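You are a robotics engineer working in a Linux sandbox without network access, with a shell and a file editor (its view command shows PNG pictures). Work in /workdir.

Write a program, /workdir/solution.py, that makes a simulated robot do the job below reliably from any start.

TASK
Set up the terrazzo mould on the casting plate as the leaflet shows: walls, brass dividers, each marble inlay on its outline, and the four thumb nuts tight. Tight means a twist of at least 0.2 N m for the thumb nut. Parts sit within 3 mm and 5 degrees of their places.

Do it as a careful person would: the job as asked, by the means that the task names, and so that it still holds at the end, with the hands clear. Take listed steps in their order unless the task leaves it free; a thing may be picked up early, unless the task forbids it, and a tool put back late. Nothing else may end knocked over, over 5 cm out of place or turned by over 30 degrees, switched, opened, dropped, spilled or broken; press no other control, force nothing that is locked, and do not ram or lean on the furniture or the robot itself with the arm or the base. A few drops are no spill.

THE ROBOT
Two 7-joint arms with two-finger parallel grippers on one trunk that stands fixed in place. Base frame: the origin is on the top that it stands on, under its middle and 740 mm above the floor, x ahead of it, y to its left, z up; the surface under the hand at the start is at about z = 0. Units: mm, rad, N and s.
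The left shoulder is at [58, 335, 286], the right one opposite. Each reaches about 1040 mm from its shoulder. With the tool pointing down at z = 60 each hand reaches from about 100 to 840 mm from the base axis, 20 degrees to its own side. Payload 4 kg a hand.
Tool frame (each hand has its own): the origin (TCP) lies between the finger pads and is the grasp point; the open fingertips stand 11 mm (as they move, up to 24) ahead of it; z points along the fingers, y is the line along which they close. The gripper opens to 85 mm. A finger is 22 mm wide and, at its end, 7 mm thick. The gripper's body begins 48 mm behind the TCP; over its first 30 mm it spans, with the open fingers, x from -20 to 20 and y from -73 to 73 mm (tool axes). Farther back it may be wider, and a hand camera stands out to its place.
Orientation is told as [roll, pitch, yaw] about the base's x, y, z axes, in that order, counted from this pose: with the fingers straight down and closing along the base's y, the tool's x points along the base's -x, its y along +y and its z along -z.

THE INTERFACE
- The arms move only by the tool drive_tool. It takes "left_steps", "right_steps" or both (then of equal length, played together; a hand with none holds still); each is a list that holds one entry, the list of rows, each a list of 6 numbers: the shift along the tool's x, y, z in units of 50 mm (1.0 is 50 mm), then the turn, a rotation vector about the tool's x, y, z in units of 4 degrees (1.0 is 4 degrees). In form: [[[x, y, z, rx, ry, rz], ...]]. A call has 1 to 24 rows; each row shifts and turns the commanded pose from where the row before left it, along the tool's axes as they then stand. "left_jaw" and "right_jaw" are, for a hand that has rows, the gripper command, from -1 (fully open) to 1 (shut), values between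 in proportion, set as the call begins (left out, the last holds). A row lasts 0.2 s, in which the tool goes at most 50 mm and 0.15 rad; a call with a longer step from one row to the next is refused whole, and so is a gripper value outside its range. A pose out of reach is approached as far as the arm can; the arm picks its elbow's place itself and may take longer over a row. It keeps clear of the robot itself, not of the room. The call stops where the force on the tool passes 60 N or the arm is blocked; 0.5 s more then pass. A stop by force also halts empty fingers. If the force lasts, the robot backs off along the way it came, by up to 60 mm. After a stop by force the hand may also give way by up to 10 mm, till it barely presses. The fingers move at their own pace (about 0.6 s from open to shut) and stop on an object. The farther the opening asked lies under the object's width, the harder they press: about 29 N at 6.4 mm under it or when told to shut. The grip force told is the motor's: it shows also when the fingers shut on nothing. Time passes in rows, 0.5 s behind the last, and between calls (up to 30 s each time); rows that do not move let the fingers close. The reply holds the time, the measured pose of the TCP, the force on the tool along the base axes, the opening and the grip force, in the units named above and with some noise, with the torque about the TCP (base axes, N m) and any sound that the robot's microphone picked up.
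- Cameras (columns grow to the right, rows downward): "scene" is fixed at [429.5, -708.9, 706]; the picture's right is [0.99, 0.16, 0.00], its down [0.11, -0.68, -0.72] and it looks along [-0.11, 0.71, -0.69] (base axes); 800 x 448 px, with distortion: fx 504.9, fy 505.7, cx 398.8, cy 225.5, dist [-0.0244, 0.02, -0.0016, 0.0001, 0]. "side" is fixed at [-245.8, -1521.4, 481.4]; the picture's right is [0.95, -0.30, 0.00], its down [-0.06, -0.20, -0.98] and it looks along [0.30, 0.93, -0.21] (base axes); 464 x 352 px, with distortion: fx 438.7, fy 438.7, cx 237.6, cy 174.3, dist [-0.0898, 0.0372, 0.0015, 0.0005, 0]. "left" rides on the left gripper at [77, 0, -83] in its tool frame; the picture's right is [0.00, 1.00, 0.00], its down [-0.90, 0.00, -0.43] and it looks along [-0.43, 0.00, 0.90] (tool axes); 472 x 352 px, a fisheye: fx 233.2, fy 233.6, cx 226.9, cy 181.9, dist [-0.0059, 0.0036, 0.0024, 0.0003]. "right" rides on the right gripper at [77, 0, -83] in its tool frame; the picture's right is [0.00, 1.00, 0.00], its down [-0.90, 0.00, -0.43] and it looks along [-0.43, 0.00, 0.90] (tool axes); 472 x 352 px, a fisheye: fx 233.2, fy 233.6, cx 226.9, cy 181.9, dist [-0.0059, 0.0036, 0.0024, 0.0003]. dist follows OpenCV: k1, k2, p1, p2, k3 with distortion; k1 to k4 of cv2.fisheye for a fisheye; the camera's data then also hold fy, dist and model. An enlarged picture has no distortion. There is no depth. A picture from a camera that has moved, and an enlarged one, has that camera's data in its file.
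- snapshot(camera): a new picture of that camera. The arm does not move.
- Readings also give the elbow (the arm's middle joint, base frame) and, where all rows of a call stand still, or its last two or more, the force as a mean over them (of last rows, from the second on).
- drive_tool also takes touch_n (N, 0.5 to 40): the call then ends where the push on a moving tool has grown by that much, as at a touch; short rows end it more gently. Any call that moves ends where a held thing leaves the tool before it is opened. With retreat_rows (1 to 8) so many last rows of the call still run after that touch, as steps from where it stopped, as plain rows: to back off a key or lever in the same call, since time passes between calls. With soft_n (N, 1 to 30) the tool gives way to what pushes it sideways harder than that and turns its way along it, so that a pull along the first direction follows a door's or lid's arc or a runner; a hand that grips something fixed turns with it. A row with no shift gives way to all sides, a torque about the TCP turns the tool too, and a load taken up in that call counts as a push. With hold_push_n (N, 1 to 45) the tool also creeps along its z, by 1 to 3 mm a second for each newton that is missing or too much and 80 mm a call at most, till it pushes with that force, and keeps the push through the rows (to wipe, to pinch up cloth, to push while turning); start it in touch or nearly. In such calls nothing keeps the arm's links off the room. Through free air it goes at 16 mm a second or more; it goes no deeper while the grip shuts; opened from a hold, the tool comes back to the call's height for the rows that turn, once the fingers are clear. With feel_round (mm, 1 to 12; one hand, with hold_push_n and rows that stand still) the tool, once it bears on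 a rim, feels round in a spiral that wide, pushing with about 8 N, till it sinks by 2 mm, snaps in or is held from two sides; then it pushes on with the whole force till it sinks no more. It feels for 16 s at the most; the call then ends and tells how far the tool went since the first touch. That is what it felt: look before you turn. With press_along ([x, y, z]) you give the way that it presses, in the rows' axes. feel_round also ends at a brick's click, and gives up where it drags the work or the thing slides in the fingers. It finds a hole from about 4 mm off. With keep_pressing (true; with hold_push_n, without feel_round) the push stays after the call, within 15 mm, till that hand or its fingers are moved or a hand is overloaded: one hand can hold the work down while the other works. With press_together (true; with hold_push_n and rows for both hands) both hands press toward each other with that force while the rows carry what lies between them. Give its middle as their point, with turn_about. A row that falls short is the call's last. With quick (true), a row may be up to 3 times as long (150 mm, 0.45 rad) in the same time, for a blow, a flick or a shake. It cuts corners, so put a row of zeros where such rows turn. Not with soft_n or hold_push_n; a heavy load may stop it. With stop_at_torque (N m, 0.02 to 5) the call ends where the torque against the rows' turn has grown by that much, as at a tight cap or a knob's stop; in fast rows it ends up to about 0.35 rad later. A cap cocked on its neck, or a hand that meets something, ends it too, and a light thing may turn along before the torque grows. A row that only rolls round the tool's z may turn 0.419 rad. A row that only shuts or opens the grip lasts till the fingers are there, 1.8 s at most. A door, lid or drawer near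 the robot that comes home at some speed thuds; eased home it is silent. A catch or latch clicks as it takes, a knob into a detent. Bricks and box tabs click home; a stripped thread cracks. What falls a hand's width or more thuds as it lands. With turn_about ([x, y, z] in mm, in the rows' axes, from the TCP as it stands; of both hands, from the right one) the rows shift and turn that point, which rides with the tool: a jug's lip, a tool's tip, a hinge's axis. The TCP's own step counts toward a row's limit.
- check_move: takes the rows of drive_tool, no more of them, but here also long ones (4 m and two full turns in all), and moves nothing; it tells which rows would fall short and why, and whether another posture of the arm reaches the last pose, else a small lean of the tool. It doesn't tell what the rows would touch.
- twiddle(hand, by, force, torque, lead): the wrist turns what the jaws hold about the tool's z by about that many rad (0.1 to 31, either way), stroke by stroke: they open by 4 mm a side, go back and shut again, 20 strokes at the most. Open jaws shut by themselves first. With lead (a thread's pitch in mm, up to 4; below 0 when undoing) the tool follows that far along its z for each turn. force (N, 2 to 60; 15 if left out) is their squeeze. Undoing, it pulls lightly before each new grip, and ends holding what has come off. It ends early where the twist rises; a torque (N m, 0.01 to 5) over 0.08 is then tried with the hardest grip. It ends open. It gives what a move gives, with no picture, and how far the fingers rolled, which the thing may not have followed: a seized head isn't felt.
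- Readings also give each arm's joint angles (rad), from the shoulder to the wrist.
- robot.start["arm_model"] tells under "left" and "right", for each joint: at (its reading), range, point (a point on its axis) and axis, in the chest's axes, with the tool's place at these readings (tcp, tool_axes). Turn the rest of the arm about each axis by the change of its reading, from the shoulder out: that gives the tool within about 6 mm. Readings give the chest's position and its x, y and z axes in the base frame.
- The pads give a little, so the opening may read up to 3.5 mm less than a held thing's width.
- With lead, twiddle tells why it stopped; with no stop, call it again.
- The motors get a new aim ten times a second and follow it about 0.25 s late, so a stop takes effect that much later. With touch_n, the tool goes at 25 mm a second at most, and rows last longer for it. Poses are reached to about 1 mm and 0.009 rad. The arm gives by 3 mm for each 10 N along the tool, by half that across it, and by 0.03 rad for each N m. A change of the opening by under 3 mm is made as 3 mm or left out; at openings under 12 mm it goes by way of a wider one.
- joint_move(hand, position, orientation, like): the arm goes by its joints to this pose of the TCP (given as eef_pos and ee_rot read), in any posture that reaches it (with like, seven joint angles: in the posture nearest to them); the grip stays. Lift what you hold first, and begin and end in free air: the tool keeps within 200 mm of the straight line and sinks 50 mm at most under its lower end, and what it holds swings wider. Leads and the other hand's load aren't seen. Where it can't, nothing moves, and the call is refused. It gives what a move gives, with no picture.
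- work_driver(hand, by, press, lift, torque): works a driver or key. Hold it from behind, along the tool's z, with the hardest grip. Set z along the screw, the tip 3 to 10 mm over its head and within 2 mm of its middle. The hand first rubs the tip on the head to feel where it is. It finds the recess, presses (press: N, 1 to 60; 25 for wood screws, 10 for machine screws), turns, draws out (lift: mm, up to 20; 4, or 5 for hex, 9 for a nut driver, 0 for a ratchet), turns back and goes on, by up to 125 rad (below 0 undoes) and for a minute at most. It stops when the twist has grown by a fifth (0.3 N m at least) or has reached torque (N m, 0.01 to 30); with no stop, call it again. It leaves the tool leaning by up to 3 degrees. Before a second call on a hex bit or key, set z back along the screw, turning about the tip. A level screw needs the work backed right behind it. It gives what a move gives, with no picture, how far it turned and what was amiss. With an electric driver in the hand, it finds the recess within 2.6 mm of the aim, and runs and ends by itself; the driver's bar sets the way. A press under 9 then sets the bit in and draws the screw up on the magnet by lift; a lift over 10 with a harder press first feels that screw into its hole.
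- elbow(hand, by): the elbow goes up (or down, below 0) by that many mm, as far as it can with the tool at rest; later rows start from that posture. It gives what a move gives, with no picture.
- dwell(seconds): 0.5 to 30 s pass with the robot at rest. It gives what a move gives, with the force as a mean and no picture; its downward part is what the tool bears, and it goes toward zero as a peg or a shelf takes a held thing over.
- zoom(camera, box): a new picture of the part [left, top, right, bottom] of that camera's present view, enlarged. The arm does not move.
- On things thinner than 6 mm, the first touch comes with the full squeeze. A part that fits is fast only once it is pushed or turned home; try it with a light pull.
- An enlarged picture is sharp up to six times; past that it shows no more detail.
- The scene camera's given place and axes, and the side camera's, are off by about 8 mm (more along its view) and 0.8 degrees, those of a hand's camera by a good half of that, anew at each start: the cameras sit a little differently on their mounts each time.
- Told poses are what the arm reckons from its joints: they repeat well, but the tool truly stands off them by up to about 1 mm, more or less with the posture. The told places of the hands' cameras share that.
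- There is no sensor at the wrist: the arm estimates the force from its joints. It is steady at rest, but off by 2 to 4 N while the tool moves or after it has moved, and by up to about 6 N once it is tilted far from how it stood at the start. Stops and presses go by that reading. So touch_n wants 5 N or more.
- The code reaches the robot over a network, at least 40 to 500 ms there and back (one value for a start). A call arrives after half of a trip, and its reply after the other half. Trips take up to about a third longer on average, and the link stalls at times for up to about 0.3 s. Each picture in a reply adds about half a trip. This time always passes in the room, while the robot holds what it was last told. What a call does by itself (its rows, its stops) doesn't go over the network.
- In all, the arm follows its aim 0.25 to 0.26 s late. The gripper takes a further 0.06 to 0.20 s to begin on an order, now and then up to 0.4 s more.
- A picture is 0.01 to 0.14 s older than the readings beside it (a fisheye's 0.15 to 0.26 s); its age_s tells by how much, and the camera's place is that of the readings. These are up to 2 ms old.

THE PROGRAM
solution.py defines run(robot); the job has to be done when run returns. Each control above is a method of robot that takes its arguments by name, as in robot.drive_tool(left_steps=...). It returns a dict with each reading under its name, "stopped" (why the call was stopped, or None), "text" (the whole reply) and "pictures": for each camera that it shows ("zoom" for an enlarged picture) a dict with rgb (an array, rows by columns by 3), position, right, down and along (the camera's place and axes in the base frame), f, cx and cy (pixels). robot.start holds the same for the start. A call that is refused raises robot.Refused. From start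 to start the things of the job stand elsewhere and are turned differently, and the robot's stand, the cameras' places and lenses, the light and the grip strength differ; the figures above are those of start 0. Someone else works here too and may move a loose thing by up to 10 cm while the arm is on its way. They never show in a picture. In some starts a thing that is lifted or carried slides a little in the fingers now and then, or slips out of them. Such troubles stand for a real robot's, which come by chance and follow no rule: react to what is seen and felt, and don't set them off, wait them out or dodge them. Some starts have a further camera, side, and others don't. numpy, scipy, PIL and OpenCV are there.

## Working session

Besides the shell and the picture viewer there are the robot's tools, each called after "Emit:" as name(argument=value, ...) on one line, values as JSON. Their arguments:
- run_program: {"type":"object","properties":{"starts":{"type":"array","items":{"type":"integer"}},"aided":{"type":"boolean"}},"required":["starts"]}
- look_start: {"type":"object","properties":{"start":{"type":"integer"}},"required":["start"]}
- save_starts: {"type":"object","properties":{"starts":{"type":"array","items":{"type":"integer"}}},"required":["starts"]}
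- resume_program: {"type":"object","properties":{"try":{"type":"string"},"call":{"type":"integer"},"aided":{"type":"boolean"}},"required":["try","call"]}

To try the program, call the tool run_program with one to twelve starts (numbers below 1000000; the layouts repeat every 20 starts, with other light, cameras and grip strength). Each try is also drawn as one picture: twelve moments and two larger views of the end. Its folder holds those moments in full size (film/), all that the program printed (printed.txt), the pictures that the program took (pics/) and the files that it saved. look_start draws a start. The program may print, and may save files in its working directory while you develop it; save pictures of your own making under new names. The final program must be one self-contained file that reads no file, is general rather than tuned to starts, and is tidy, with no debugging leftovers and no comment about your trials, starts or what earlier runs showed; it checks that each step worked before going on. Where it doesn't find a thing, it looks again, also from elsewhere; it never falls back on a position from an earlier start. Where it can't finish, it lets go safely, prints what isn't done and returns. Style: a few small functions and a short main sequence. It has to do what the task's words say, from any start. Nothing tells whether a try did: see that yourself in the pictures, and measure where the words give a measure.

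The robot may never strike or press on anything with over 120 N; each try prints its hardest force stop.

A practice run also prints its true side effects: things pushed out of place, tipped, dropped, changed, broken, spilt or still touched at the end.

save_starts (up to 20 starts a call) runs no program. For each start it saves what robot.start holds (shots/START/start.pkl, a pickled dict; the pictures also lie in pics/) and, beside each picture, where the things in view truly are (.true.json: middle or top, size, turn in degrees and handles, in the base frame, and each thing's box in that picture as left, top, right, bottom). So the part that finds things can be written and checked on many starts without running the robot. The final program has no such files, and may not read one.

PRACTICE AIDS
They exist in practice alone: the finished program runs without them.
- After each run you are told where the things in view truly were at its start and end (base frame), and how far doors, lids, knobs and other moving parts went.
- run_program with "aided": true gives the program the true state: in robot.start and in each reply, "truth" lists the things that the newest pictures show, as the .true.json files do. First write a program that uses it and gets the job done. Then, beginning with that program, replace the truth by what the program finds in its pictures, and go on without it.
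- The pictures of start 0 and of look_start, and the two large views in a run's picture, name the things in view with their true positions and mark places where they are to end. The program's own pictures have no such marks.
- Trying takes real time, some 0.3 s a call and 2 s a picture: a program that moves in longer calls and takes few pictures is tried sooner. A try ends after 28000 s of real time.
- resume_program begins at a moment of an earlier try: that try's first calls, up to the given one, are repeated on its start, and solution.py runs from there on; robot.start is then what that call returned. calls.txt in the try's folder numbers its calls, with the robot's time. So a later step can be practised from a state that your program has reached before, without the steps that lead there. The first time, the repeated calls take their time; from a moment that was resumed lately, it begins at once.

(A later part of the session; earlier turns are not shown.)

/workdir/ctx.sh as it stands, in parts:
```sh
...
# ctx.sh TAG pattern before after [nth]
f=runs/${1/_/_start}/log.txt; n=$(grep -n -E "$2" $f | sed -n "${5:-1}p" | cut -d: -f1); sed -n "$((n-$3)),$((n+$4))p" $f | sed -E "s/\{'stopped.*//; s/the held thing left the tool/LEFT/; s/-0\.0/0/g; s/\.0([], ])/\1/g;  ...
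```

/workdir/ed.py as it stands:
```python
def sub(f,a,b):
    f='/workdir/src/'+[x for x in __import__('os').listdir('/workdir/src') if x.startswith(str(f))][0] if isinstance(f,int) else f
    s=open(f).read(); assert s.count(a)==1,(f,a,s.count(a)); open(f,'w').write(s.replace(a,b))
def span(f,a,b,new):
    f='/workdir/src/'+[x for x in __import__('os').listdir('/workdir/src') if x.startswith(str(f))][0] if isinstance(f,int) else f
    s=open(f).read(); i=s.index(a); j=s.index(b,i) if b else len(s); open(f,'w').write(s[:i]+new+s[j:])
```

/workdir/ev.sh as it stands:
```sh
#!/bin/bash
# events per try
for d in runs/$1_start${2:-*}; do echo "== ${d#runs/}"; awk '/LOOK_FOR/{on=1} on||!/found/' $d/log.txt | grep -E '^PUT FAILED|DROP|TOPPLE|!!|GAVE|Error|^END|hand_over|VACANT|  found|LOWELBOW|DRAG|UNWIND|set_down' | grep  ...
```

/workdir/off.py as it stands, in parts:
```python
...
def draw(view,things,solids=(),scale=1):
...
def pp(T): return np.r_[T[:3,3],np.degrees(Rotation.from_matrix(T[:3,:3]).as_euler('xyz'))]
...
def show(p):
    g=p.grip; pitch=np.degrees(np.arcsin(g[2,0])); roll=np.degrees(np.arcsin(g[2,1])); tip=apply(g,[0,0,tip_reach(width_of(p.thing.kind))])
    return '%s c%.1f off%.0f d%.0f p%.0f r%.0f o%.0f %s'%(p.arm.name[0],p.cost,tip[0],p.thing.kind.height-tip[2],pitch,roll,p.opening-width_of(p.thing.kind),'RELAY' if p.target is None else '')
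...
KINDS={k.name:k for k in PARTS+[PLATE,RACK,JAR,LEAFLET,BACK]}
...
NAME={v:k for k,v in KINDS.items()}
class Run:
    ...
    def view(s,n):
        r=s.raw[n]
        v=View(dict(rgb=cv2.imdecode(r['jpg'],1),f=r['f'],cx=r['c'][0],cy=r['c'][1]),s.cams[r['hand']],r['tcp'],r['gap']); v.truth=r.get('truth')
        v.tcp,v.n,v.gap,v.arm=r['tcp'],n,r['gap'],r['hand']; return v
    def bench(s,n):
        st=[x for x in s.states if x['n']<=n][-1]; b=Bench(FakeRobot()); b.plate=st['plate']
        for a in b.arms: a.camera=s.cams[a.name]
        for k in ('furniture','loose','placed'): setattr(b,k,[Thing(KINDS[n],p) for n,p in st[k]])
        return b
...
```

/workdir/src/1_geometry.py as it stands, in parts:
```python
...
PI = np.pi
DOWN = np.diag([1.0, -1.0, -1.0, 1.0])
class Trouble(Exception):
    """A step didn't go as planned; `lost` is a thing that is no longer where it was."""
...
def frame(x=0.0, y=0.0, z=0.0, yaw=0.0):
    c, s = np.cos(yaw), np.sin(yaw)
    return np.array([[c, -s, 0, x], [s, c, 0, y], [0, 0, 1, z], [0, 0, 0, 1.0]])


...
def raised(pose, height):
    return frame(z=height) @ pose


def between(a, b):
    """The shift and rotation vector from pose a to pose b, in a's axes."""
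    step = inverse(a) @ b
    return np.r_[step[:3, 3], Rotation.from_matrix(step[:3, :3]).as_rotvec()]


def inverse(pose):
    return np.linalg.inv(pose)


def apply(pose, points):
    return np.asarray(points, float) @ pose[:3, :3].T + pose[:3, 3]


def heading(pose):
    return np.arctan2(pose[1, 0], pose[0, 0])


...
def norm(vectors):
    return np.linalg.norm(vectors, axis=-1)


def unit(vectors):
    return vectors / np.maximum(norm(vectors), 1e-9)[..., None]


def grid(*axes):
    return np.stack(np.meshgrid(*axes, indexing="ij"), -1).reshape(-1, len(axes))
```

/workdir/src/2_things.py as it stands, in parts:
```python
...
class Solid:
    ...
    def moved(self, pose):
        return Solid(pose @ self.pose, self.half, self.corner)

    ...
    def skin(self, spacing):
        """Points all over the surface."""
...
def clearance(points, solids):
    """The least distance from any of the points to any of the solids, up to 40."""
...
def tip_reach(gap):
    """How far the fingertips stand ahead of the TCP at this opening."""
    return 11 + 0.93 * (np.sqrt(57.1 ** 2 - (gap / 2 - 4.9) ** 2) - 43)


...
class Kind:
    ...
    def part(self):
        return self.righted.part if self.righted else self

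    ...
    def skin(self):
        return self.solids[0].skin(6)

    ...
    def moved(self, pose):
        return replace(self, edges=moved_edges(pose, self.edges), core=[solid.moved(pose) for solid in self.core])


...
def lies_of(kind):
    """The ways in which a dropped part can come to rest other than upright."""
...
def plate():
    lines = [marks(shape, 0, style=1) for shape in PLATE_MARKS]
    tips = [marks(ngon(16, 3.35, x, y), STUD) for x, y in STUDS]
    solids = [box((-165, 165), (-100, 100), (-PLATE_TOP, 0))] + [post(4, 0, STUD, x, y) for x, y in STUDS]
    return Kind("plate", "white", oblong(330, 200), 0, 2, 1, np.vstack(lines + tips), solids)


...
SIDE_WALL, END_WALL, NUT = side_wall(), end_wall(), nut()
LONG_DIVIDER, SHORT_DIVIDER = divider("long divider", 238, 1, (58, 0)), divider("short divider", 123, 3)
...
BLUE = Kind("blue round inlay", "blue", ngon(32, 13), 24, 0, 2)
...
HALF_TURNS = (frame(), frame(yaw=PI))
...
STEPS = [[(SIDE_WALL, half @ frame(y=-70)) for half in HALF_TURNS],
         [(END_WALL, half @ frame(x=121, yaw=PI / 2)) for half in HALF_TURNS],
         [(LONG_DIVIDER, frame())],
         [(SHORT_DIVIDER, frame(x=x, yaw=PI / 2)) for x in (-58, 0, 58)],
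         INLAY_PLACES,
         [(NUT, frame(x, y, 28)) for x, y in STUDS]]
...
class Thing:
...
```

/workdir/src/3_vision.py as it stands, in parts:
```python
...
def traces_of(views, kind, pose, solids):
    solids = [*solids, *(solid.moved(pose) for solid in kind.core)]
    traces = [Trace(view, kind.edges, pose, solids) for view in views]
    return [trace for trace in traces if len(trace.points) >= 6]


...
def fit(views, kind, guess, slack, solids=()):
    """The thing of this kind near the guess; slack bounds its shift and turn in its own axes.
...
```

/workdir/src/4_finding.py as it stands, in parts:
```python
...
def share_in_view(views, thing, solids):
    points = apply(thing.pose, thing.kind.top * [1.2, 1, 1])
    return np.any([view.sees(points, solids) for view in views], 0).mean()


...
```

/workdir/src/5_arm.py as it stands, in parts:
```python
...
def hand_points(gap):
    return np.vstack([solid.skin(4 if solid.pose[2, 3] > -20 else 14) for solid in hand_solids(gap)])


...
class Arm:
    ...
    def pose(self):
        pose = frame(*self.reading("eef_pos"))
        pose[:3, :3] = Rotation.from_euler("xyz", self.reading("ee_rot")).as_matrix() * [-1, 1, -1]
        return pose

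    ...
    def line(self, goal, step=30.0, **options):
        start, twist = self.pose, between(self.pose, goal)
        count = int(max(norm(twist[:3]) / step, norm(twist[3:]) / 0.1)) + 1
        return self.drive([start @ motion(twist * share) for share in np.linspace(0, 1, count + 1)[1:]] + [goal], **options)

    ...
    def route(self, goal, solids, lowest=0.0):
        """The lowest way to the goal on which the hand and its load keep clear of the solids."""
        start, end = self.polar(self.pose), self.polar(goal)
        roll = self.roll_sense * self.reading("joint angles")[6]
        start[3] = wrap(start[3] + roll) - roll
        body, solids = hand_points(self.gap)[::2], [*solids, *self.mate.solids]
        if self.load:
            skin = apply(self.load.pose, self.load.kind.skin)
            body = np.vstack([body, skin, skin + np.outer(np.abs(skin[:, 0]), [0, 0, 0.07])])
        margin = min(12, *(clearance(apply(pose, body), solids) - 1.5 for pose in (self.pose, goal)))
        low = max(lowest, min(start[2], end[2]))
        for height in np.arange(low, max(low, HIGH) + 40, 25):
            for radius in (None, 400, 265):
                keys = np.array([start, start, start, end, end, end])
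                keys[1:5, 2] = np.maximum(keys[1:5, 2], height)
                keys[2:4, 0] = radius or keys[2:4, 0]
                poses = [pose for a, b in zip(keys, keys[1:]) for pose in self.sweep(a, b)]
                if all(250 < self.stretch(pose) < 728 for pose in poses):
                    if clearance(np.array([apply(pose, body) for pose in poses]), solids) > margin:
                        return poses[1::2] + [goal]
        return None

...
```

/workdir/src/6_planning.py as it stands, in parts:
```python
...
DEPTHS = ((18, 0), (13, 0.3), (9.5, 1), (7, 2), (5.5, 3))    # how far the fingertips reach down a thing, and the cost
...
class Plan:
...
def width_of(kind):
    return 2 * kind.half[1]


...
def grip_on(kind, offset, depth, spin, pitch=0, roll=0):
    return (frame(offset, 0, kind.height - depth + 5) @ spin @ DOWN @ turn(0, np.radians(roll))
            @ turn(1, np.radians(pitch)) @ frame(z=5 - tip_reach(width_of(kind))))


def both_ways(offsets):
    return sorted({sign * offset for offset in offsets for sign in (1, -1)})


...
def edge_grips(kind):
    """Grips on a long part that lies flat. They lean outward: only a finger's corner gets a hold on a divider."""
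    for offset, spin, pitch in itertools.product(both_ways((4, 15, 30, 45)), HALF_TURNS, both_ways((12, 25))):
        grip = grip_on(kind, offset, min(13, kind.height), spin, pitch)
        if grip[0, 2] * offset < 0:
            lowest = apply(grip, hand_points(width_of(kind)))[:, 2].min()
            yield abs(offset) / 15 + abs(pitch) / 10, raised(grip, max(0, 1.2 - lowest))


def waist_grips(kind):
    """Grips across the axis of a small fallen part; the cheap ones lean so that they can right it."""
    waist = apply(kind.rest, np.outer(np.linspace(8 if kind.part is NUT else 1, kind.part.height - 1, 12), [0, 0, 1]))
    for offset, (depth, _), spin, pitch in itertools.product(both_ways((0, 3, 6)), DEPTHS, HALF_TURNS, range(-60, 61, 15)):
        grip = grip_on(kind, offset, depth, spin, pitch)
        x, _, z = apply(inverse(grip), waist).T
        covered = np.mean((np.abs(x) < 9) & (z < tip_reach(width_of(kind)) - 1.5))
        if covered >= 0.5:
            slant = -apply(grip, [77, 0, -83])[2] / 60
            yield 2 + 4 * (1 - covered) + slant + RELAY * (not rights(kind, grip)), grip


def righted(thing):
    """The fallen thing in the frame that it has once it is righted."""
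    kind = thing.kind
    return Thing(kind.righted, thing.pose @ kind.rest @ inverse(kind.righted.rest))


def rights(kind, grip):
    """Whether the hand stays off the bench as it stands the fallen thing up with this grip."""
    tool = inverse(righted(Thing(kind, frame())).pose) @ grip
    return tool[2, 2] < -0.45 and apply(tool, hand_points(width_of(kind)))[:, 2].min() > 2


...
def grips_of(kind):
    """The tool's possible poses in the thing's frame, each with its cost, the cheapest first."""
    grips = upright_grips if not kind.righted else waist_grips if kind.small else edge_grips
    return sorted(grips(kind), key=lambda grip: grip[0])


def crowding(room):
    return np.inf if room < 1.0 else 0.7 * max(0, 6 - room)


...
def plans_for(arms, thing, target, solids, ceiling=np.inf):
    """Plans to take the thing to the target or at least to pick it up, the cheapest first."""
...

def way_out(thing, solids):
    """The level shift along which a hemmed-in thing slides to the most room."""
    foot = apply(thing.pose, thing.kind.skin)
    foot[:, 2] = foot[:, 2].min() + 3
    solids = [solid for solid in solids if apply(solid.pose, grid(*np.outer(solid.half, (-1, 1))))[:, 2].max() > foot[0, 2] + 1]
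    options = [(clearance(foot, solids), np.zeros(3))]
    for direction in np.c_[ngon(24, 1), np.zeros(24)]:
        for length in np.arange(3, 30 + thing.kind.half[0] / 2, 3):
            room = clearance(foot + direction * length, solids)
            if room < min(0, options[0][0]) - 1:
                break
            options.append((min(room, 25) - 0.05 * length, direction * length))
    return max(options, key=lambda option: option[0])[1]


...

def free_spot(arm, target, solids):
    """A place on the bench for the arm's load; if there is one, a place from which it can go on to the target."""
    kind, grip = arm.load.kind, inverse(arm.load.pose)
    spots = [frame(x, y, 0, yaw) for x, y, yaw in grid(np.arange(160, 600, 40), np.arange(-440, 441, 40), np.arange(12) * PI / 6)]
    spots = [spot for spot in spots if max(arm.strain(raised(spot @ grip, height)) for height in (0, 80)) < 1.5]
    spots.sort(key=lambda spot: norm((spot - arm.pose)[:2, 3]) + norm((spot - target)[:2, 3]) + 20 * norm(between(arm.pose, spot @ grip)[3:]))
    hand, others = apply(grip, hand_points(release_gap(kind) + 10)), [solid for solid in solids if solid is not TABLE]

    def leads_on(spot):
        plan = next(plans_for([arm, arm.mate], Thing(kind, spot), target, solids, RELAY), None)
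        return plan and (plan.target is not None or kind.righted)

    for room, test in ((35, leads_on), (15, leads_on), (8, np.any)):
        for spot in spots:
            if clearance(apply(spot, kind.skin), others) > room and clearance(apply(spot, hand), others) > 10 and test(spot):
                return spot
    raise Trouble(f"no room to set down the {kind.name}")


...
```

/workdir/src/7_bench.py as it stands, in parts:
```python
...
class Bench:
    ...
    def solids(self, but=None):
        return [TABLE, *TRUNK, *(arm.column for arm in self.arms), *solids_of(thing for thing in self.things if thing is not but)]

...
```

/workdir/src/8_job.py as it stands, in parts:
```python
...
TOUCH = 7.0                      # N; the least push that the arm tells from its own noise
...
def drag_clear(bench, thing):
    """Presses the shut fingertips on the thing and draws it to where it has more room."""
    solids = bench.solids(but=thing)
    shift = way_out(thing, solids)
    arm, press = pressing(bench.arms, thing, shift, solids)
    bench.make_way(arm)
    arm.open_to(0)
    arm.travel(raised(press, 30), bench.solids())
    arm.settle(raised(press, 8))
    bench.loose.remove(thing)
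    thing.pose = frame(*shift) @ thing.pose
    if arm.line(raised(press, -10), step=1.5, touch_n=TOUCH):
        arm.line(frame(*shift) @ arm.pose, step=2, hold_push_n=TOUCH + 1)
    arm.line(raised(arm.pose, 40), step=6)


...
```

```bash
cd /workdir && cat > t68.py <<'E'
from off import *
import re
def aligned(bench, views):
    mould=bench.mould(); out=[]
    for v in views:
        seen=fit([v],mould,bench.plate,[3,3,0,0,0,0.012])
        if seen.score>0.3:
            v.tool=bench.plate@inverse(seen.pose)@v.tool; out.append(v)
    return out
def judge(bench,views,t):
    k=t.kind; tilt=min(0.2,6/k.half[0]); S=bench.solids(but=t); mid=frame(z=k.half[2])
    a=fit(views,k,t.pose,[1,1,0.5,0,0,0.005+0.5/k.half[0]],S)
    f=fit(views,k.moved(inverse(mid)),t.pose@mid,[5,5,5,0.2*k.small,tilt,0.01+2/k.half[0]],S)
    e=between(t.pose@mid,f.pose)
    return '%s %.2f/%.2f %.1f %.1f %.1f|%.0f %.0f %.0f v%.1f'%(k.name.split()[0],a.score,f.score,*e[:3],*np.degrees(e[3:]),share_in_view(views,t,S))
for tag in sys.argv[1:]:
    r=Run(tag); done=set()
    for l in open(r.dir+'/log.txt'):
        m=re.match(r'  found [a-z ]*\[([\d, ]+)\]',l)
        if not m: continue
        ns=list(map(int,m.group(1).split(',')))
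        if len(ns)!=6 or ns[0]<70: continue
        b=r.bench(ns[0])
        c=np.mean([r.raw[n]['tcp'][:3,3] for n in ns],0)
        if not b.placed or norm(c[:2]-b.plate[:2,3])>110: continue
        t=time.time(); V=aligned(b,[r.view(n) for n in ns])
        print(tag,ns[0],'off',(c-b.plate[:3,3]).round(),len(V),[judge(b,V,t) for t in b.placed if t.kind is not NUT],'%.0fs'%(time.time()-t),flush=True)
E
(timeout 550 python t68.py 019_0 019_1 019_2 > /tmp/a.txt 2>&1 & timeout 550 python t68.py 019_3 019_4 019_6 > /tmp/b.txt 2>&1; wait); cat /tmp/a.txt /tmp/b.txt | sed "s/'//g; s/-0\.0/0/g; s/-0\b/0/g" | cut -c1-700 | head -40
```

```text
019_0 280 off [ 23.   5. 156.] 6 [side 0.76/0.76 0.2 0.2 0.6|0 0 0 v0.9, side 0.68/0.68 0.3 0 0.0|0 0 0 v0.9, end 0.84/0.85 -1.0 0.0 0.2|0 0 0 v1.0, end 0.86/0.86 0.7 0.1 0.7|0 0 0 v1.0, long 0.69/0.70 0.2 1.2 0.7|0 0 0 v1.0] 2s
019_0 553 off [-88.   7. 132.] 6 [side 0.78/0.79 0.1 0.2 0.1|0 0 0 v0.9, side 0.76/0.75 0.1 0.7 0.4|0 0 0 v0.5, end 0.80/0.81 0.0 0.1 0.1|0 0 0 v1.0, end 0.78/0.78 0.6 0.3 0.1|0 0 0 v0.9, long 0.81/0.81 0.1 0.0 0.2|0 0 0 v1.0, short 0.31/0.42 0.0 3.1 -6.0|0 -5 -1 v0.8, short 0.87/0.87 0 0.0 0.6|0 0 0 v0.8, short 0.80/0.80 0.0 0.0 0.1|0 0 0 v0.9, black 0.68/0.67 0.6 0.2 0.1|0 0 0 v1.0, black 0.75/0.75 0.1 0.1 0.2|0 0 0 v1.0, blue 0.72/0.79 1.0 0.6 0.1|2 -2 0 v1.0] 2s
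019_0 961 off [ 27. -26. 131.] 6 [side 0.73/0.74 0 0.1 0|0 0 0 v0.8, side 0.73/0.73 0.1 0.3 0.6|0 0 0 v1.0, end 0.85/0.85 0.1 0.2 0|0 0 0 v1.0, end 0.88/0.88 1.3 0.2 0.4|0 1 -1 v1.0, long 0.80/0.81 0.2 1.0 0.1|0 0 1 v1.0, short 0.89/0.89 0 0 0.5|0 0 0 v0.8, short 0.86/0.86 0 0.3 0.1|0 0 0 v0.8, short 0.84/0.85 0 0.3 0.2|0 0 0 v0.8, black 0.84/0.84 0.3 0.4 0.2|-1 0 0 v1.0, black 0.88/0.88 0.6 0.4 0.4|-1 1 1 v1.0, blue 0.83/0.84 0.5 0.2 -1.0|0 0 0 v1.0, blue 0.90/0.87 1.0 0.6 0|1 0 0 v1.0, red 0.91/0.92 0.3 0.6 0.2|1 -1 0 v1.0, green 0.81/0.81 0.4 0.0 0.2|0 0 0 v1.0, green 0.81/0.81 1.2 0.3 0.4|0 0 0 v1.0] 3s
019_1 127 off [ 71.   1. 201.] 6 [side 0.80/0.80 0.4 0.1 0.4|0 0 0 v0.9] 1s
019_1 272 off [ 0.  58. 155.] 6 [side 0.79/0.78 0.1 0.2 0|0 0 0 v0.9, side 0.80/0.79 0.2 0.2 0.2|0 0 0 v1.0, end 0.80/0.80 0 2.0 2.5|0 1 0 v1.0, end 0.88/0.88 0.3 0.2 0.4|0 0 0 v1.0, long 0.84/0.84 0.1 0.1 0.2|0 0 0 v1.0] 1s
019_1 387 off [-65. -25. 132.] 6 [side 0.80/0.79 0.2 0.1 0.1|0 0 0 v0.9, side 0.74/0.74 0.0 0.1 0.3|0 0 0 v0.8, end 0.86/0.86 0.4 0.2 0|0 0 0 v1.0, end 0.85/0.86 0.3 0.4 0.5|0 0 0 v1.0, long 0.86/0.86 0.1 0 0.0|0 0 0 v1.0, short 0.78/0.78 0.0 0.3 0.5|0 0 0 v0.8, short 0.81/0.80 0.0 0.4 0.5|0 0 0 v0.8, short 0.84/0.84 0.0 0.2 0.1|0 0 0 v0.8] 2s
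019_3 234 off [ 16.  26. 155.] 6 [side 0.83/0.83 0.3 0.1 0.2|0 0 0 v0.9, side 0.74/0.74 0.6 0.2 0.2|0 0 0 v0.9, end 0.84/0.84 0.3 0 0.0|0 0 0 v1.0, end 0.89/0.89 0.4 0.1 0.0|0 0 0 v1.0, long 0.78/0.78 1.0 0.2 0.0|0 0 0 v1.0] 2s
```

```bash
cd /workdir && cat > t69.py <<'E'
from off import *
r=Run('019_0'); b=r.bench(553)
ns=[n for n in r.raw if 553<=n<=566][:6]; V=[r.view(n) for n in ns]
t=[t for t in b.placed if t.kind is SHORT_DIVIDER][0]; print(pp(t.pose),ns)
ims=[cv2.resize(draw(v,[t],b.solids(but=t),2),(560,560)) for v in V]
cv2.imwrite('v/a.png',np.vstack([np.hstack(ims[:3]),np.hstack(ims[3:])]))
print([len(x.points) for x in traces_of(V,t.kind,t.pose,b.solids(but=t))])
E
python t69.py; N=70 ./ev.sh 019 0 | cut -c1-600
```

```text
[384.716  58.165  15.      0.      0.      0.058] [553, 554, 557, 558, 562, 563]
[62, 12, 130, 59]
== 019_start0
!! the side wall isnt where it was call 112;found 127 [(side wall 0.79 [447 284 0 0 0 -178] TRUE [-0 0 0] yaw 0 tilt 0)];set_down
DROP short [407 5 87 0 0 158] on plate;found 289 [(short/0 0.82 [406 -15 40 2 -3 -41] TRUE [0 -0 0] yaw -180 tilt 87)];hand_over;!! the short is off its place call 330;UNWIND
DROP blue round [296 6 59 0 -0 -38] on plate;found 563 [(blue round 0.84 [248 -11 0 0 0 0] TRUE [0 -0 0] yaw -0 tilt 180)]
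DROP red square [174 90 30 0 0 -78] ;found 623 [(red square 0.82 [198 44 0 0 0 9] TRUE [0 0 0] yaw -0 tilt 0)];!! the red square doesnt go in call 723;set_down
DROP red square [263 -158 53 -0 -0 58] ;found 791 [(red square 0.83 [286 -183 0 0 0 42] TRUE [-0 -0 0] yaw 0 tilt 0)];!! the red square is off its place call 950;!! the red square isnt where it was call 958;found 970 [(red square 0.73 [402 -16 21 31 -1 47] TRUE [-0 -0 0] yaw 0 tilt 122)]
DROP thumb nut [420 160 59 -0 0 -55] on plate;found 1043 [(thumb nut/0 0.63 [444 189 0 0 0 5] )];DRAG (thumb nut/0 0.63 [444 189 0 0 0 5] ) [ 4.66 17.39  0.  ];!! the thumb nut was out of the fingers reach call 1052;found 1067 [(thumb nut/0 0.69 [447 204 0 0 0 3] )];set_down;UNWIND;END real 3797 cpu 225 calls 1268 pics 302;
```

View /workdir/v/a.png

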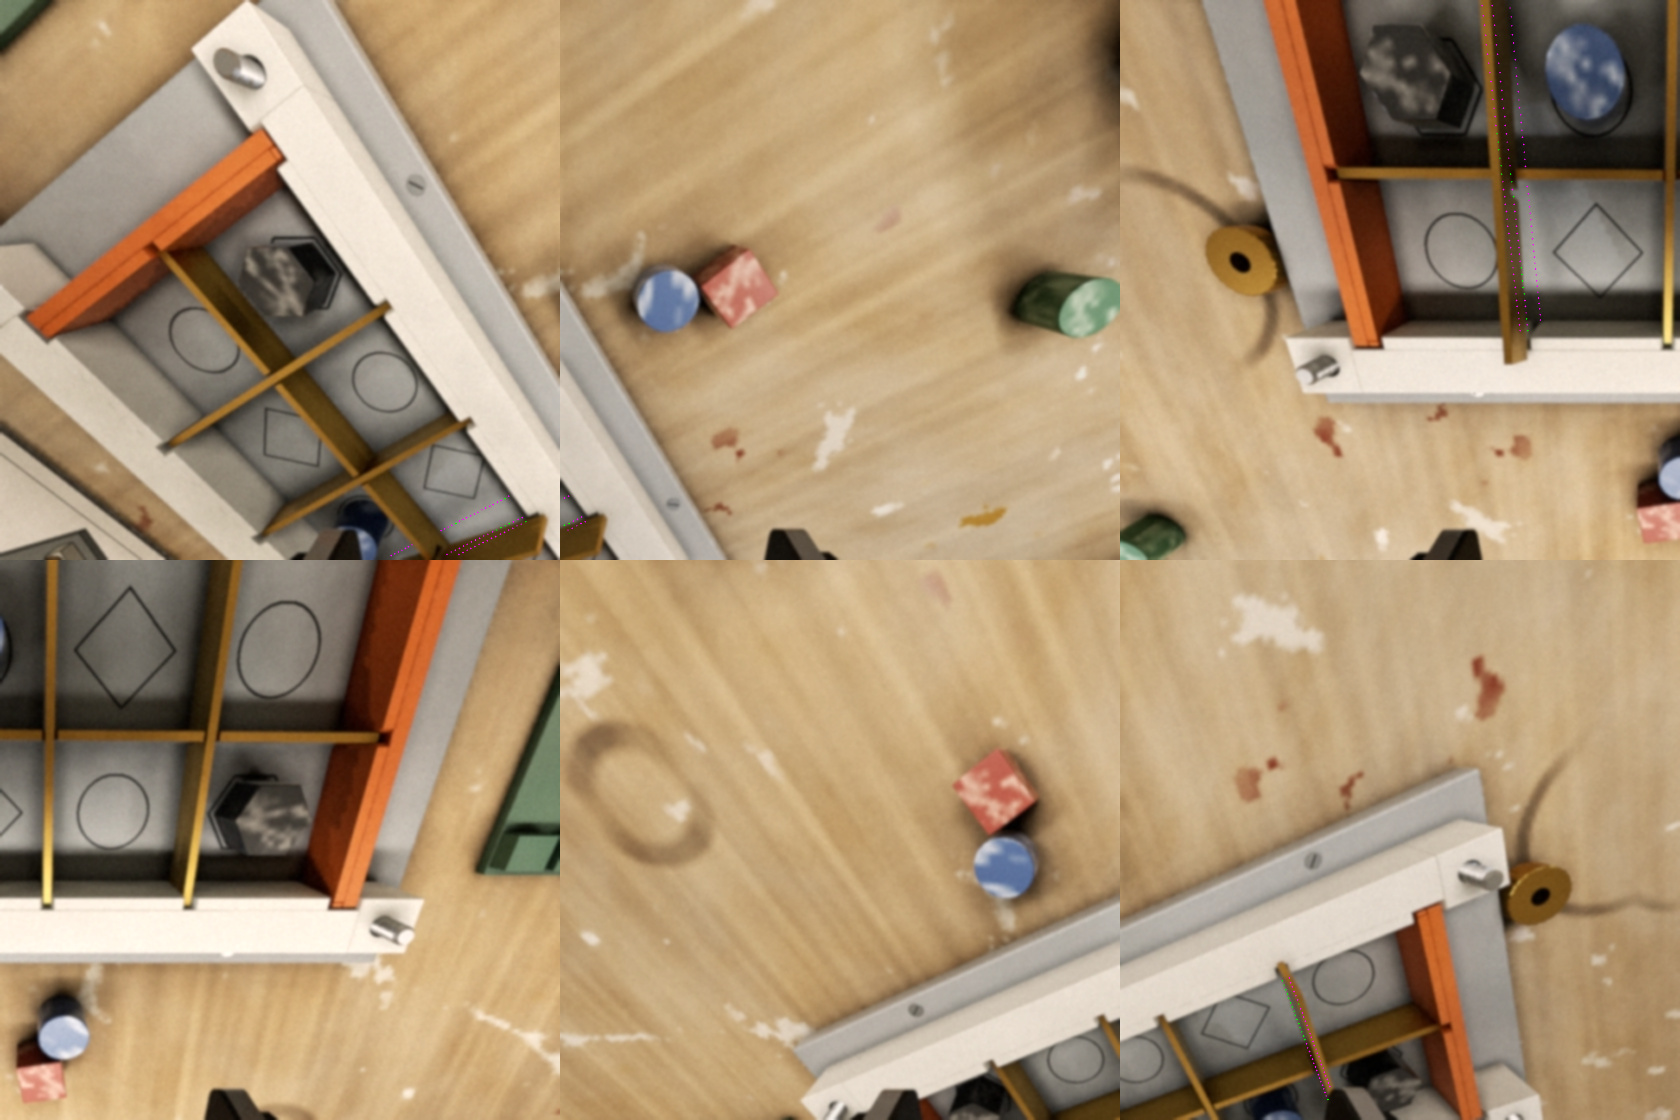

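```bash
cd /workdir && f() { sed -n "$2,$3p" runs/$1/log.txt | sed -E "s/\{'stopped.*//; s/-0\.0/0/g; s/\.0([], ])/\1/g; s/, / /g; s/ J( -?[0-9.]+){7}//; s/^ +/ /" | cut -c1-140; }; f 019_start0 438 502
```

```text
 settled [0.2 -0.1 -0.1 0 -0.1 -0.2]
 #327 l 13 {'touch_n': 7.0} t624 [344.9 57.6 51.4] F [1 -0.6 1.7] g 2.8   STOP in row 13 (left hand): touch 
 #328 l 1 {'left_jaw': 0.69} t625 [344.9 57.6 51.3] F [1.2 -0.5 1.3] g 12.8    
 #329 l 9  t628 [345 57.7 106.7] F [1.1 -1.1 0.3] g 12.8    
 inspect
 fit [330] mould 0.68 [384.6 -0.3 15 0 0 -90] d [0.5 -0.2 0 0 0 0] 
 fit [330] short divider 0.60 [387.8 57.1 15 0 0 -0.3] d [3.2 -0.5 0 0 0 -0.3] TRUE [-2.8 -0.1 0] yaw 0 tilt 0
 !! the short divider is off its place call 330
 free_hands
 #331 l 3  t629 [344.9 57.9 114.5] F [1.8 -0.7 0.5] g 12.8    
 approach
 plan short divider left c1.1 off20 d18 p0 r0 o18  [387.9 57.6 15 0 0 -0.2]
 #333 l 1 {'left_jaw': -0.18} t631 [344.7 58 114.3] F [1.7 -0.5 0.5] g 50    
 #334 l 4  t632 [408.4 57.6 132.5] F [1.3 -0.2 -0.6] g 50    
 #335 l 2  t633 [407 57.3 131.5] F [1.9 -0.2 -0.3] g 50    
 fit [336] short divider 0.89 [389.8 57 15 0 0 -0.3] d [1.9 -0.7 0 0 0 -0.1] TRUE [-4.8 0 0] yaw 0 tilt 0
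 plan short divider left c1.1 off20 d18 p0 r0 o18  [389.8 57 15 0 0 -0.3]
 pick
 #338 l 1 {'left_jaw': 0.58} t635 [407.3 57.2 131.7] F [1.6 -0.3 -0.4] g 18    
 #339 l 3  t636 [409.4 57.2 77.3] F [-0.2 -0.4 0.5] g 18    
 fit [340] short divider 0.73 [390.5 57.1 15 0 0 -0.3] d [0.7 0.1 0 0 0 0.1] TRUE [-5.5 -0.1 0] yaw 0 tilt 0
 #341 l 2  t638 [410.5 57.5 76.3] F [-0.7 -0.4 0.9] g 18    
 #342 l 2  t639 [410.7 56.2 77.5] F [-0.9 -0.2 0.7] g 18    
 #343 l 2  t640 [410.7 57.4 76.9] F [0 -0.4 0] g 18    
 settled [-0.2 0.4 -0.1 -0.1 0.3 -0.1]
 #344 l 12 {'touch_n': 11.2} t643 [411 57.1 45.1] F [1.9 -2.4 -0.4] g 18    
 #345 l 2  t644 [410.5 57.3 44.8] F [2.5 -2.7 0.2] g 18    
 settled [0 0.3 -0.2 0.3 -0.3 0]
 #346 l 1 {'left_jaw': 1.0} t645 [410.5 57.3 44.8] F [2.6 -3.1 0.4] g 2.8    
 fit [347] short divider 0.66 [390.1 56.9 15 -0.3 0 -0.4] d [-0.4 -0.4 0 0 0 -0.1] TRUE [-5.1 0 0] yaw 0 tilt 0
 #348 l 5  t647 [410.2 57 76.8] F [2.1 -1.3 -1.5] g 2.8    
 set_in
 #349 l 3  t648 [405.3 58.4 93.9] F [1.3 -0.3 -1.1] g 2.8    
 #350 l 2  t649 [405.2 58.4 93.8] F [1.3 -0.5 -0.7] g 2.8    
 held 351 short divider 0.64 [383.9 58.1 61.9 0.2 4.9 0.2] d [-0.9 0 -2.1 0 4.9 0.1] TRUE [-5.1 0 1.7] yaw -0 tilt 0
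 fit [351] mould 0.72 [384.7 -0.4 15 0 0 -90] d [0.6 -0.1 0 0 0 -0.1] 
 #352 l 2  t651 [403 59.1 80.6] F [1.8 -1.3 -1.3] g 2.8    
 held 353 short divider 0.67 [384.4 58.9 47 0 0.2 -0.2] d [0 0 -0.1 0 0 0] TRUE [-5.4 0.1 2] yaw 0 tilt 5
 fit [353] mould 0.70 [384.5 -0.3 15 0 0 -90.1] d [0.4 -0.3 0 0 0 -0.2] 
 #354 l 2  t652 [403.2 57.8 80] F [2.1 -0.5 -1.4] g 2.8    
 settled [0 -0.2 -0.7 0 0.2 -0.1]
 #355 l 10 {'touch_n': 7.0} t655 [402.7 57.2 68.6] F [2.3 -0.1 1.1] g 2.8    
 #356 l 2  t656 [403.3 57.9 68.1] F [0.6 -0.9 1.5] g 2.8    
 settled [-0.2 -0.1 0.4 0.2 0.4 0.3]
 #357 l 14 {'touch_n': 7.0} t659 [402.3 57.9 51.1] F [2.2 -0.5 1.6] g 2.8   STOP in row 12 (left hand): touch 
 held 358 short divider 0.74 [382.3 57.7 26.3 0.1 6.3 0.1] d [-1.7 0 9 0 6.7 0.2] TRUE [-3.9 0.4 2.4] yaw -0 tilt 14
 fit [358] mould 0.67 [384.8 -0.5 15 0 0 -90] d [0.6 0 0 0 0 -0.1] 
 #359 l 6  t661 [403.2 57.6 69.3] F [1.9 -0.7 -0.5] g 2.8    
 #360 l 4  t663 [402 58.2 91] F [2.3 -1.4 0] g 2.8    
 held 361 short divider 0.69 [384.2 58 60.6 0 4.2 -0.2] d [-0.6 0 -3.6 0 4.2 0] TRUE [-4.5 0 5.2] yaw 0 tilt 7
 fit [361] mould 0.73 [384.7 -0.6 15 0 0 -90] d [0.8 -0.1 0 0 0 -0.1] 
 #362 l 2  t664 [400.4 58.4 78.7] F [0.7 -1.6 -0.2] g 2.8    
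 held 363 short divider 0.81 [382.8 58.1 40.6 0.1 7.5 -0.2] d [-1.9 -0.1 -6.5 0 7.4 -0.1] TRUE [-6 -0.1 11.8] yaw 0 tilt 4
 fit [363] mould 0.71 [384.7 -0.6 15 0 0 -90] d [0.8 -0.1 0 0 0 -0.1] 
 #364 l 3  t666 [397.4 57.5 85.3] F [2.4 -0.4 -0.1] g 2.8    
 #365 l 2  t667 [396.8 57.9 86.6] F [1.6 -0.6 -0.6] g 2.8    
 settled [0.5 0.1 -0.3 -0.1 0.3 -0.2]
 #366 l 10 {'touch_n': 7.0} t670 [397.6 58.3 74.3] F [1 -0.1 2.2] g 2.8    
 #367 l 2  t671 [397.3 58.3 74.2] F [0.5 -0.1 2.2] g 2.8    
 settled [-0.2 0.5 0.1 0.2 0.2 0]
 #368 l 14 {'touch_n': 7.0} t674 [396.6 58.2 49.9] F [2.8 -0.6 4.6] g 2.8    
 #369 l 1 {'left_jaw': 0.69} t676 [397 57.4 49.4] F [2.1 0 2.4] g 12.8    
 #370 l 9  t678 [396.9 57.9 104.8] F [2.1 -1.6 -0.2] g 12.8    
 inspect
 fit [371] mould 0.79 [384.8 -0.4 15 0 0 -90] d [0.6 0 0 0 0 -0.1] 
```

```bash
cd /workdir && cp -r src old/src_before_check && cat > e1.py <<'E'
from ed import *
# --- nut upside down: keep the fingers off the bench
sub(6,'''        if grip[0, 2] * offset < 0:
            lowest = apply(grip, hand_points(width_of(kind)))[:, 2].min()
            yield abs(offset) / 15 + abs(pitch) / 10, raised(grip, max(0, 1.2 - lowest))
''','''        if grip[0, 2] * offset < 0:
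            yield abs(offset) / 15 + abs(pitch) / 10, raised(grip, max(0, 1.2 - lowest_of(kind, grip)))
''')
sub(6,'''def both_ways(offsets):''','''def lowest_of(kind, grip):
    """The height of the hand's lowest point when it holds the thing with this grip."""
    return apply(grip, hand_points(width_of(kind)))[:, 2].min()


def both_ways(offsets):''')
sub(6,'''both_ways((0, 3, 6)), DEPTHS, HALF_TURNS, range(-60, 61, 15)):
        grip = grip_on(kind, offset, depth, spin, pitch)
''','''both_ways((0, 3, 6)), DEPTHS, HALF_TURNS, range(-60, 61, 15)):
        grip = grip_on(kind, offset, depth, spin, pitch)
        grip = raised(grip, max(0, 2 - lowest_of(kind, grip)))
''')
sub(6,'''tool[2, 2] < -0.45 and apply(tool, hand_points(width_of(kind)))[:, 2].min() > 2''','''tool[2, 2] < -0.45 and lowest_of(kind, tool) > 2''')
sub(6,'''        for spot in spots:
            if clearance(apply(spot, kind.skin), others) > room and clearance(apply(spot, hand), others) > 10 and test(spot):
                return spot
''','''        roomy = [spot for spot in spots if clearance(apply(spot, kind.skin), others) > room and clearance(apply(spot, hand), others) > 10]
        for spot in filter(test, roomy[:20] + roomy[20::len(roomy) // 40 + 1]):
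            return spot
''')
# --- dragging
span(6,'def way_out(','def free_spot(','''def ways_out(thing, solids):
    """The level shifts along which a hemmed-in thing slides to more room, the best first."""
    foot = apply(thing.pose, thing.kind.skin)
    foot[:, 2] = foot[:, 2].min() + 3
    solids = [solid for solid in solids if apply(solid.pose, grid(*np.outer(solid.half, (-1, 1))))[:, 2].max() > foot[0, 2] + 1]
    present, options = clearance(foot, solids), []
    for angle in heading(thing.pose) + np.arange(48) * PI / 24:
        for length in np.r_[3:30:3, 30:40 + 2 * thing.kind.half[0]:10]:
            shift = length * frame(yaw=angle)[:3, 0]
            room = clearance(foot + shift, solids)
            if room < min(0, present) - 1:
                break
            options.append((min(room, 25) - present - 0.03 * length, shift))
    return [shift for gain, shift in sorted(options, key=lambda option: -option[0]) if gain > 1]


def pressing(arms, thing, solids):
    """An arm, a tool's pose and a shift for pressing on top of the thing and drawing it out."""
    kind, axis = thing.kind, np.argmax(np.abs(thing.pose[2, :3]))
    top = apply(thing.pose, [0, 0, kind.half[2]]) + [0, 0, kind.half[axis] / abs(thing.pose[2, axis])]
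    for shift in ways_out(thing, solids)[:200:10]:
        options, steps = [], np.outer(np.linspace(0, 1, int(norm(shift) / 20) + 3), shift)
        for arm, ahead, spin in itertools.product(arms, (0, 3), heading(thing.pose) + np.arange(24) * PI / 12):
            pose = frame(*top + ahead * unit(shift), spin) @ DOWN @ frame(z=-tip_reach(0))
            strain = max(arm.strain(frame(*way) @ pose) for way in ((0, 0, 40), *steps))
            if strain < np.inf:
                room = clearance(apply(pose, hand_points(0)) + steps[:, None] + (0, 0, 0.5), solids)
                options.append((strain + crowding(room) + 0.1 * ahead, arm, pose))
        cost, arm, pose = min(options, key=lambda option: option[0], default=(np.inf, None, None))
        if cost < np.inf:
            return arm, pose, shift
    raise Trouble(f"there is no way to take the {kind.name}")


''')
sub(8,'''    solids = bench.solids(but=thing)
    shift = way_out(thing, solids)
    arm, press = pressing(bench.arms, thing, shift, solids)
''','''    arm, press, shift = pressing(bench.arms, thing, bench.solids(but=thing))
''')
sub(8,'''arm.line(frame(*shift) @ arm.pose, step=2, hold_push_n=TOUCH + 1)''','''arm.line(frame(*shift) @ arm.pose, step=2 + norm(shift) / 50, hold_push_n=TOUCH + 1)''')
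# --- carried loads stay over all that may stand on the bench
sub(5,'''            body = np.vstack([body, skin, skin + np.outer(np.abs(skin[:, 0]), [0, 0, 0.07])])
''','''            body = np.vstack([body, skin, skin + np.outer(np.abs(skin[:, 0]), [0, 0, 0.07])])
            lowest = max(lowest, start[2] + CARRY - apply(self.pose, skin)[:, 2].min())
''')
sub(5,'''ROW = ''','''CARRY = 42.0                     # a load's height that clears a loose part wherever it stands
ROW = ''')
E
python e1.py && cat > t65.py <<'E'
from off import *
r=Run('019_1'); b=r.bench(739); target=b.plate@STEPS[5][0][1]
for k in lies_of(NUT)+lies_of(BLUE):
    G=grips_of(k); print(NAME[k],len(G))
    t=time.time()
    for p in itertools.islice(plans_for(b.arms,Thing(k,frame(400,330,0,1)),target,b.solids()),0,12,4): print('   ',show(p),rights(k,p.grip),'%.1fs'%(time.time()-t))
E
python t65.py; grep -h -A3 "^  inspect" runs/01[3-9]*/log.txt | grep -E "fit .* thumb nut" | awk '{print $5}' | sort | uniq -c | head -5;  N=70 ./ev.sh 019 4 | tail -3 | cut -c1-700
```

```text
thumb nut/0 75
    l c2.6 off4 d17 p-30 r0 o15 RELAY True 0.0s
    l c3.8 off4 d17 p-30 r0 o8 RELAY True 0.0s
    l c4.9 off2 d17 p45 r0 o8 RELAY True 0.0s
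thumb nut/1 79
    l c1.4 off3 d18 p0 r0 o15 RELAY True 0.0s
    l c1.9 off2 d18 p15 r0 o15 RELAY True 0.0s
    l c2.1 off6 d18 p0 r0 o8 RELAY True 0.1s
thumb nut/2 38
    l c12.0 off-6 d17 p0 r0 o15 RELAY False 4.3s
    l c12.0 off-6 d17 p0 r0 o15 RELAY False 4.3s
    l c12.0 off0 d17 p0 r0 o15 RELAY False 4.3s
blue round inlay/0 78
    l c2.7 off-4 d11 p60 r0 o15 RELAY True 0.1s
    l c3.7 off-4 d11 p60 r0 o8 RELAY True 0.1s
    l c3.9 off-4 d11 p60 r0 o15 RELAY True 0.1s
      1 0.77
      2 0.78
      1 0.79
      3 0.80
      3 0.82
== 019_start4
DROP short [422 -216 87 -0 0 0] on plate;found 254 [(short/0 0.87 [413 -293 0 0 0 -2] TRUE [-0 0 0] yaw -0 tilt 90)];DRAG (short/0 0.87 [413 -293 0 0 0 -2] TRUE [-0 0 0] yaw -0 tilt 90) [4.24 4.24 0.  ];UNWIND;!! the short was out of the fingers reach call 265;found 278 [(short/0 0.84 [417 -290 0 0 0 -2] TRUE [0 -0 0] yaw 0 tilt 90)];DRAG (short/0 0.84 [417 -290 0 0 0 -2] TRUE [0 -0 0] yaw 0 tilt 90) [2  0.78 0.  ];!! the short was out of the fingers reach call 287;found 300 [(short/0 0.84 [418 -290 0 0 0 -2] TRUE [-0 -0 0] yaw 0 tilt 90)];DRAG (short/0 0.84 [418 -290 0 0 0 -2] TRUE [-0 -0 0] yaw 0 tilt 90) [-2   0.78  0.  ];!! the short was out of the fingers reach call 310;found 323 [(shor
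```

```bash
cd /workdir && cat > t65.py <<'E'
from off import *
kind=lies_of(NUT)[2]
waist = apply(kind.rest, np.outer(np.linspace(8, kind.part.height - 1, 12), [0, 0, 1])); print(waist[[0,-1]])
for pitch in (30,45,60,-45):
  for offset in (-9,-6,-3,0,3,6,9):
    for spin in HALF_TURNS[:1]:
        grip = grip_on(kind, offset, 18, spin, pitch); grip = raised(grip, max(0, 2 - lowest_of(kind, grip)))
        x, _, z = apply(inverse(grip), waist).T
        tool = inverse(righted(Thing(kind, frame())).pose) @ grip
        print(pitch,offset,'cov %.2f'%np.mean((np.abs(x) < 9) & (z < tip_reach(width_of(kind)) - 1.5)),'tz %.2f low %.1f'%(tool[2,2],lowest_of(kind,tool)))
E
python t65.py
```

```text
[[-0.   0.  10.1]
 [ 0.   0.   0.1]]
30 -9 cov 0.00 tz 0.50 low -197.2
30 -6 cov 0.00 tz 0.50 low -194.2
30 -3 cov 0.08 tz 0.50 low -191.2
30 0 cov 0.25 tz 0.50 low -188.2
30 3 cov 0.42 tz 0.50 low -185.2
30 6 cov 0.58 tz 0.50 low -182.2
30 9 cov 0.08 tz 0.50 low -179.2
45 -9 cov 0.00 tz 0.71 low -258.3
45 -6 cov 0.00 tz 0.71 low -255.3
45 -3 cov 0.00 tz 0.71 low -252.3
45 0 cov 0.17 tz 0.71 low -249.3
45 3 cov 0.50 tz 0.71 low -246.3
45 6 cov 0.33 tz 0.71 low -243.3
45 9 cov 0.08 tz 0.71 low -240.3
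60 -9 cov 0.00 tz 0.87 low -301.5
60 -6 cov 0.00 tz 0.87 low -298.5
60 -3 cov 0.00 tz 0.87 low -295.5
60 0 cov 0.33 tz 0.87 low -292.5
60 3 cov 0.50 tz 0.87 low -289.5
60 6 cov 0.33 tz 0.87 low -286.5
60 9 cov 0.17 tz 0.87 low -283.5
-45 -9 cov 0.08 tz -0.71 low -6.6
-45 -6 cov 0.33 tz -0.71 low -3.6
-45 -3 cov 0.50 tz -0.71 low -0.6
-45 0 cov 0.17 tz -0.71 low 2.4
-45 3 cov 0.00 tz -0.71 low 5.4
-45 6 cov 0.00 tz -0.71 low 8.4
-45 9 cov 0.00 tz -0.71 low 11.4
```

```bash
cd /workdir && python - <<'E'
from ed import *
sub(6,'both_ways((0, 3, 6)), DEPTHS','both_ways((0, 2, 4, 6)), DEPTHS')
sub(6,'if covered >= 0.5:','if covered > 0.4:')
E
cat > t65.py <<'E'
from off import *
r=Run('019_1'); b=r.bench(739); target=b.plate@STEPS[5][0][1]
for k in lies_of(NUT)+lies_of(BLUE):
    G=grips_of(k); print(NAME[k],len(G))
    t=time.time()
    for p in itertools.islice(plans_for(b.arms,Thing(k,frame(400,330,0,1)),target,b.solids()),0,12,4): print('   ',show(p),rights(k,p.grip),'%.1fs'%(time.time()-t))
k=lies_of(NUT)[2]
for c,g in grips_of(k)[:8]: print(round(c,1),show(Plan(c,b.arms[0],Thing(k,frame()),frame(),g,40,0)),rights(k,g),lowest_of(k,inverse(righted(Thing(k, frame())).pose) @ g))
r=Run('019_4'); b=r.bench(280); t=Thing(KINDS['short divider/0'],frame(417,-290,0,np.radians(-2))); t0=time.time()
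arm,pose,shift=pressing(b.arms,t,b.solids()); print(arm.name,pp(pose),shift,time.time()-t0)
E
python t65.py
```

```text
thumb nut/0 127
    l c2.6 off4 d17 p-30 r0 o15 RELAY True 0.0s
    l c3.8 off2 d17 p45 r0 o15 RELAY True 0.1s
    l c4.3 off2 d10 p60 r0 o15 RELAY True 0.1s
thumb nut/1 122
    l c1.4 off4 d18 p0 r0 o15 RELAY True 0.1s
    l c1.7 off-6 d17 p45 r0 o15 RELAY True 0.1s
    l c1.9 off-8 d10 p60 r0 o15 RELAY True 0.1s
thumb nut/2 86
    l c12.0 off-5 d13 p15 r0 o15 RELAY False 10.7s
    l c12.0 off-5 d13 p15 r0 o15 RELAY False 10.7s
    l c12.0 off-7 d13 p15 r0 o15 RELAY False 10.7s
blue round inlay/0 124
    l c2.7 off-4 d11 p60 r0 o15 RELAY True 0.1s
    r c2.8 off-2 d11 p60 r0 o15 RELAY True 0.1s
    l c3.0 off-0 d11 p60 r0 o15 RELAY True 0.2s
9.3 l c9.3 off-8 d9 p45 r0 o12 RELAY False -1.563708498984763
9.3 l c9.3 off-8 d9 p45 r0 o12 RELAY False -1.563708498984763
9.3 l c9.3 off8 d9 p45 r0 o12 RELAY False -245.2881140243179
9.3 l c9.3 off8 d9 p45 r0 o12 RELAY False -245.2881140243179
9.4 l c9.4 off-8 d11 p30 r0 o12 RELAY False -28.90334429430522
9.4 l c9.4 off-8 d11 p30 r0 o12 RELAY False -28.90334429430522
9.4 l c9.4 off8 d11 p30 r0 o12 RELAY False -182.18928731543073
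9.4 l c9.4 off8 d11 p30 r0 o12 RELAY False -182.18928731543073Traceback (most recent call last):
  File "/workdir/t65.py", line 10, in <module>
    arm,pose,shift=pressing(b.arms,t,b.solids()); print(arm.name,pp(pose),shift,time.time()-t0)
                   ~~~~~~~~^^^^^^^^^^^^^^^^^^^^^
  File "<string>", line 1173, in pressing
off.Trouble: there is no way to take the short divider
```

```bash
cd /workdir && cat > t65.py <<'E'
from off import *
kind=lies_of(NUT)[2]
waist = apply(kind.rest, np.outer(np.linspace(8, kind.part.height - 1, 12), [0, 0, 1])); print(waist[[0,-1]],kind.righted.half)
for pitch in (45,52,60):
  for offset in (-5,-4,-3,-2,-1,0):
        grip = grip_on(kind, offset, 18, HALF_TURNS[1], pitch); grip = raised(grip, max(0, 2 - lowest_of(kind, grip)))
        x, _, z = apply(inverse(grip), waist).T
        tool = inverse(righted(Thing(kind, frame())).pose) @ grip
        print(pitch,offset,'cov %.2f'%np.mean((np.abs(x) < 9) & (z < tip_reach(width_of(kind)) - 1.5)),'tz %.2f low %.1f'%(tool[2,2],lowest_of(kind,tool)))
r=Run('019_4'); b=r.bench(280); t=Thing(KINDS['short divider/0'],frame(417,-290,0,np.radians(-2))); t0=time.time()
print([(x.kind.name,pp(x.pose)[[0,1,5]].round()) for x in b.things if norm(x.pose[:2,3]-t.pose[:2,3])<230])
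print(ways_out(t,b.solids())[:3],time.time()-t0)
E
python t65.py
```

```text
[[-0.   0.  10.1]
 [ 0.   0.   0.1]] [ 9.4  13.75 13.75]
45 -5 cov 0.42 tz -0.71 low -2.6
45 -4 cov 0.58 tz -0.71 low -1.6
45 -3 cov 0.50 tz -0.71 low -0.6
45 -2 cov 0.42 tz -0.71 low 0.4
45 -1 cov 0.33 tz -0.71 low 1.4
45 0 cov 0.17 tz -0.71 low 2.4
52 -5 cov 0.42 tz -0.79 low -2.0
52 -4 cov 0.50 tz -0.79 low -1.0
52 -3 cov 0.50 tz -0.79 low 0.0
52 -2 cov 0.50 tz -0.79 low 1.0
52 -1 cov 0.33 tz -0.79 low 2.0
52 0 cov 0.25 tz -0.79 low 3.0
60 -5 cov 0.33 tz -0.87 low -1.1
60 -4 cov 0.42 tz -0.87 low -0.1
60 -3 cov 0.50 tz -0.87 low 0.9
60 -2 cov 0.50 tz -0.87 low 1.9
60 -1 cov 0.50 tz -0.87 low 2.9
60 0 cov 0.33 tz -0.87 low 3.9
[('plate', array([ 385., -100.,  -90.])), ('rack', array([ 386., -391.,   90.])), ('short divider', array([ 385., -450.,   -0.])), ('short divider', array([ 385., -410.,    0.])), ('black hexagon inlay', array([ 247., -337.,   14.])), ('blue round inlay', array([ 268., -156.,   -0.])), ('green round inlay', array([ 286., -422.,   -0.])), ('side wall', array([ 315., -100.,  -90.])), ('side wall', array([ 455., -100.,   90.])), ('end wall', array([ 385., -221.,   -0.])), ('long divider', array([ 385., -100.,  -90.]))]
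[] 0.12785959243774414
```

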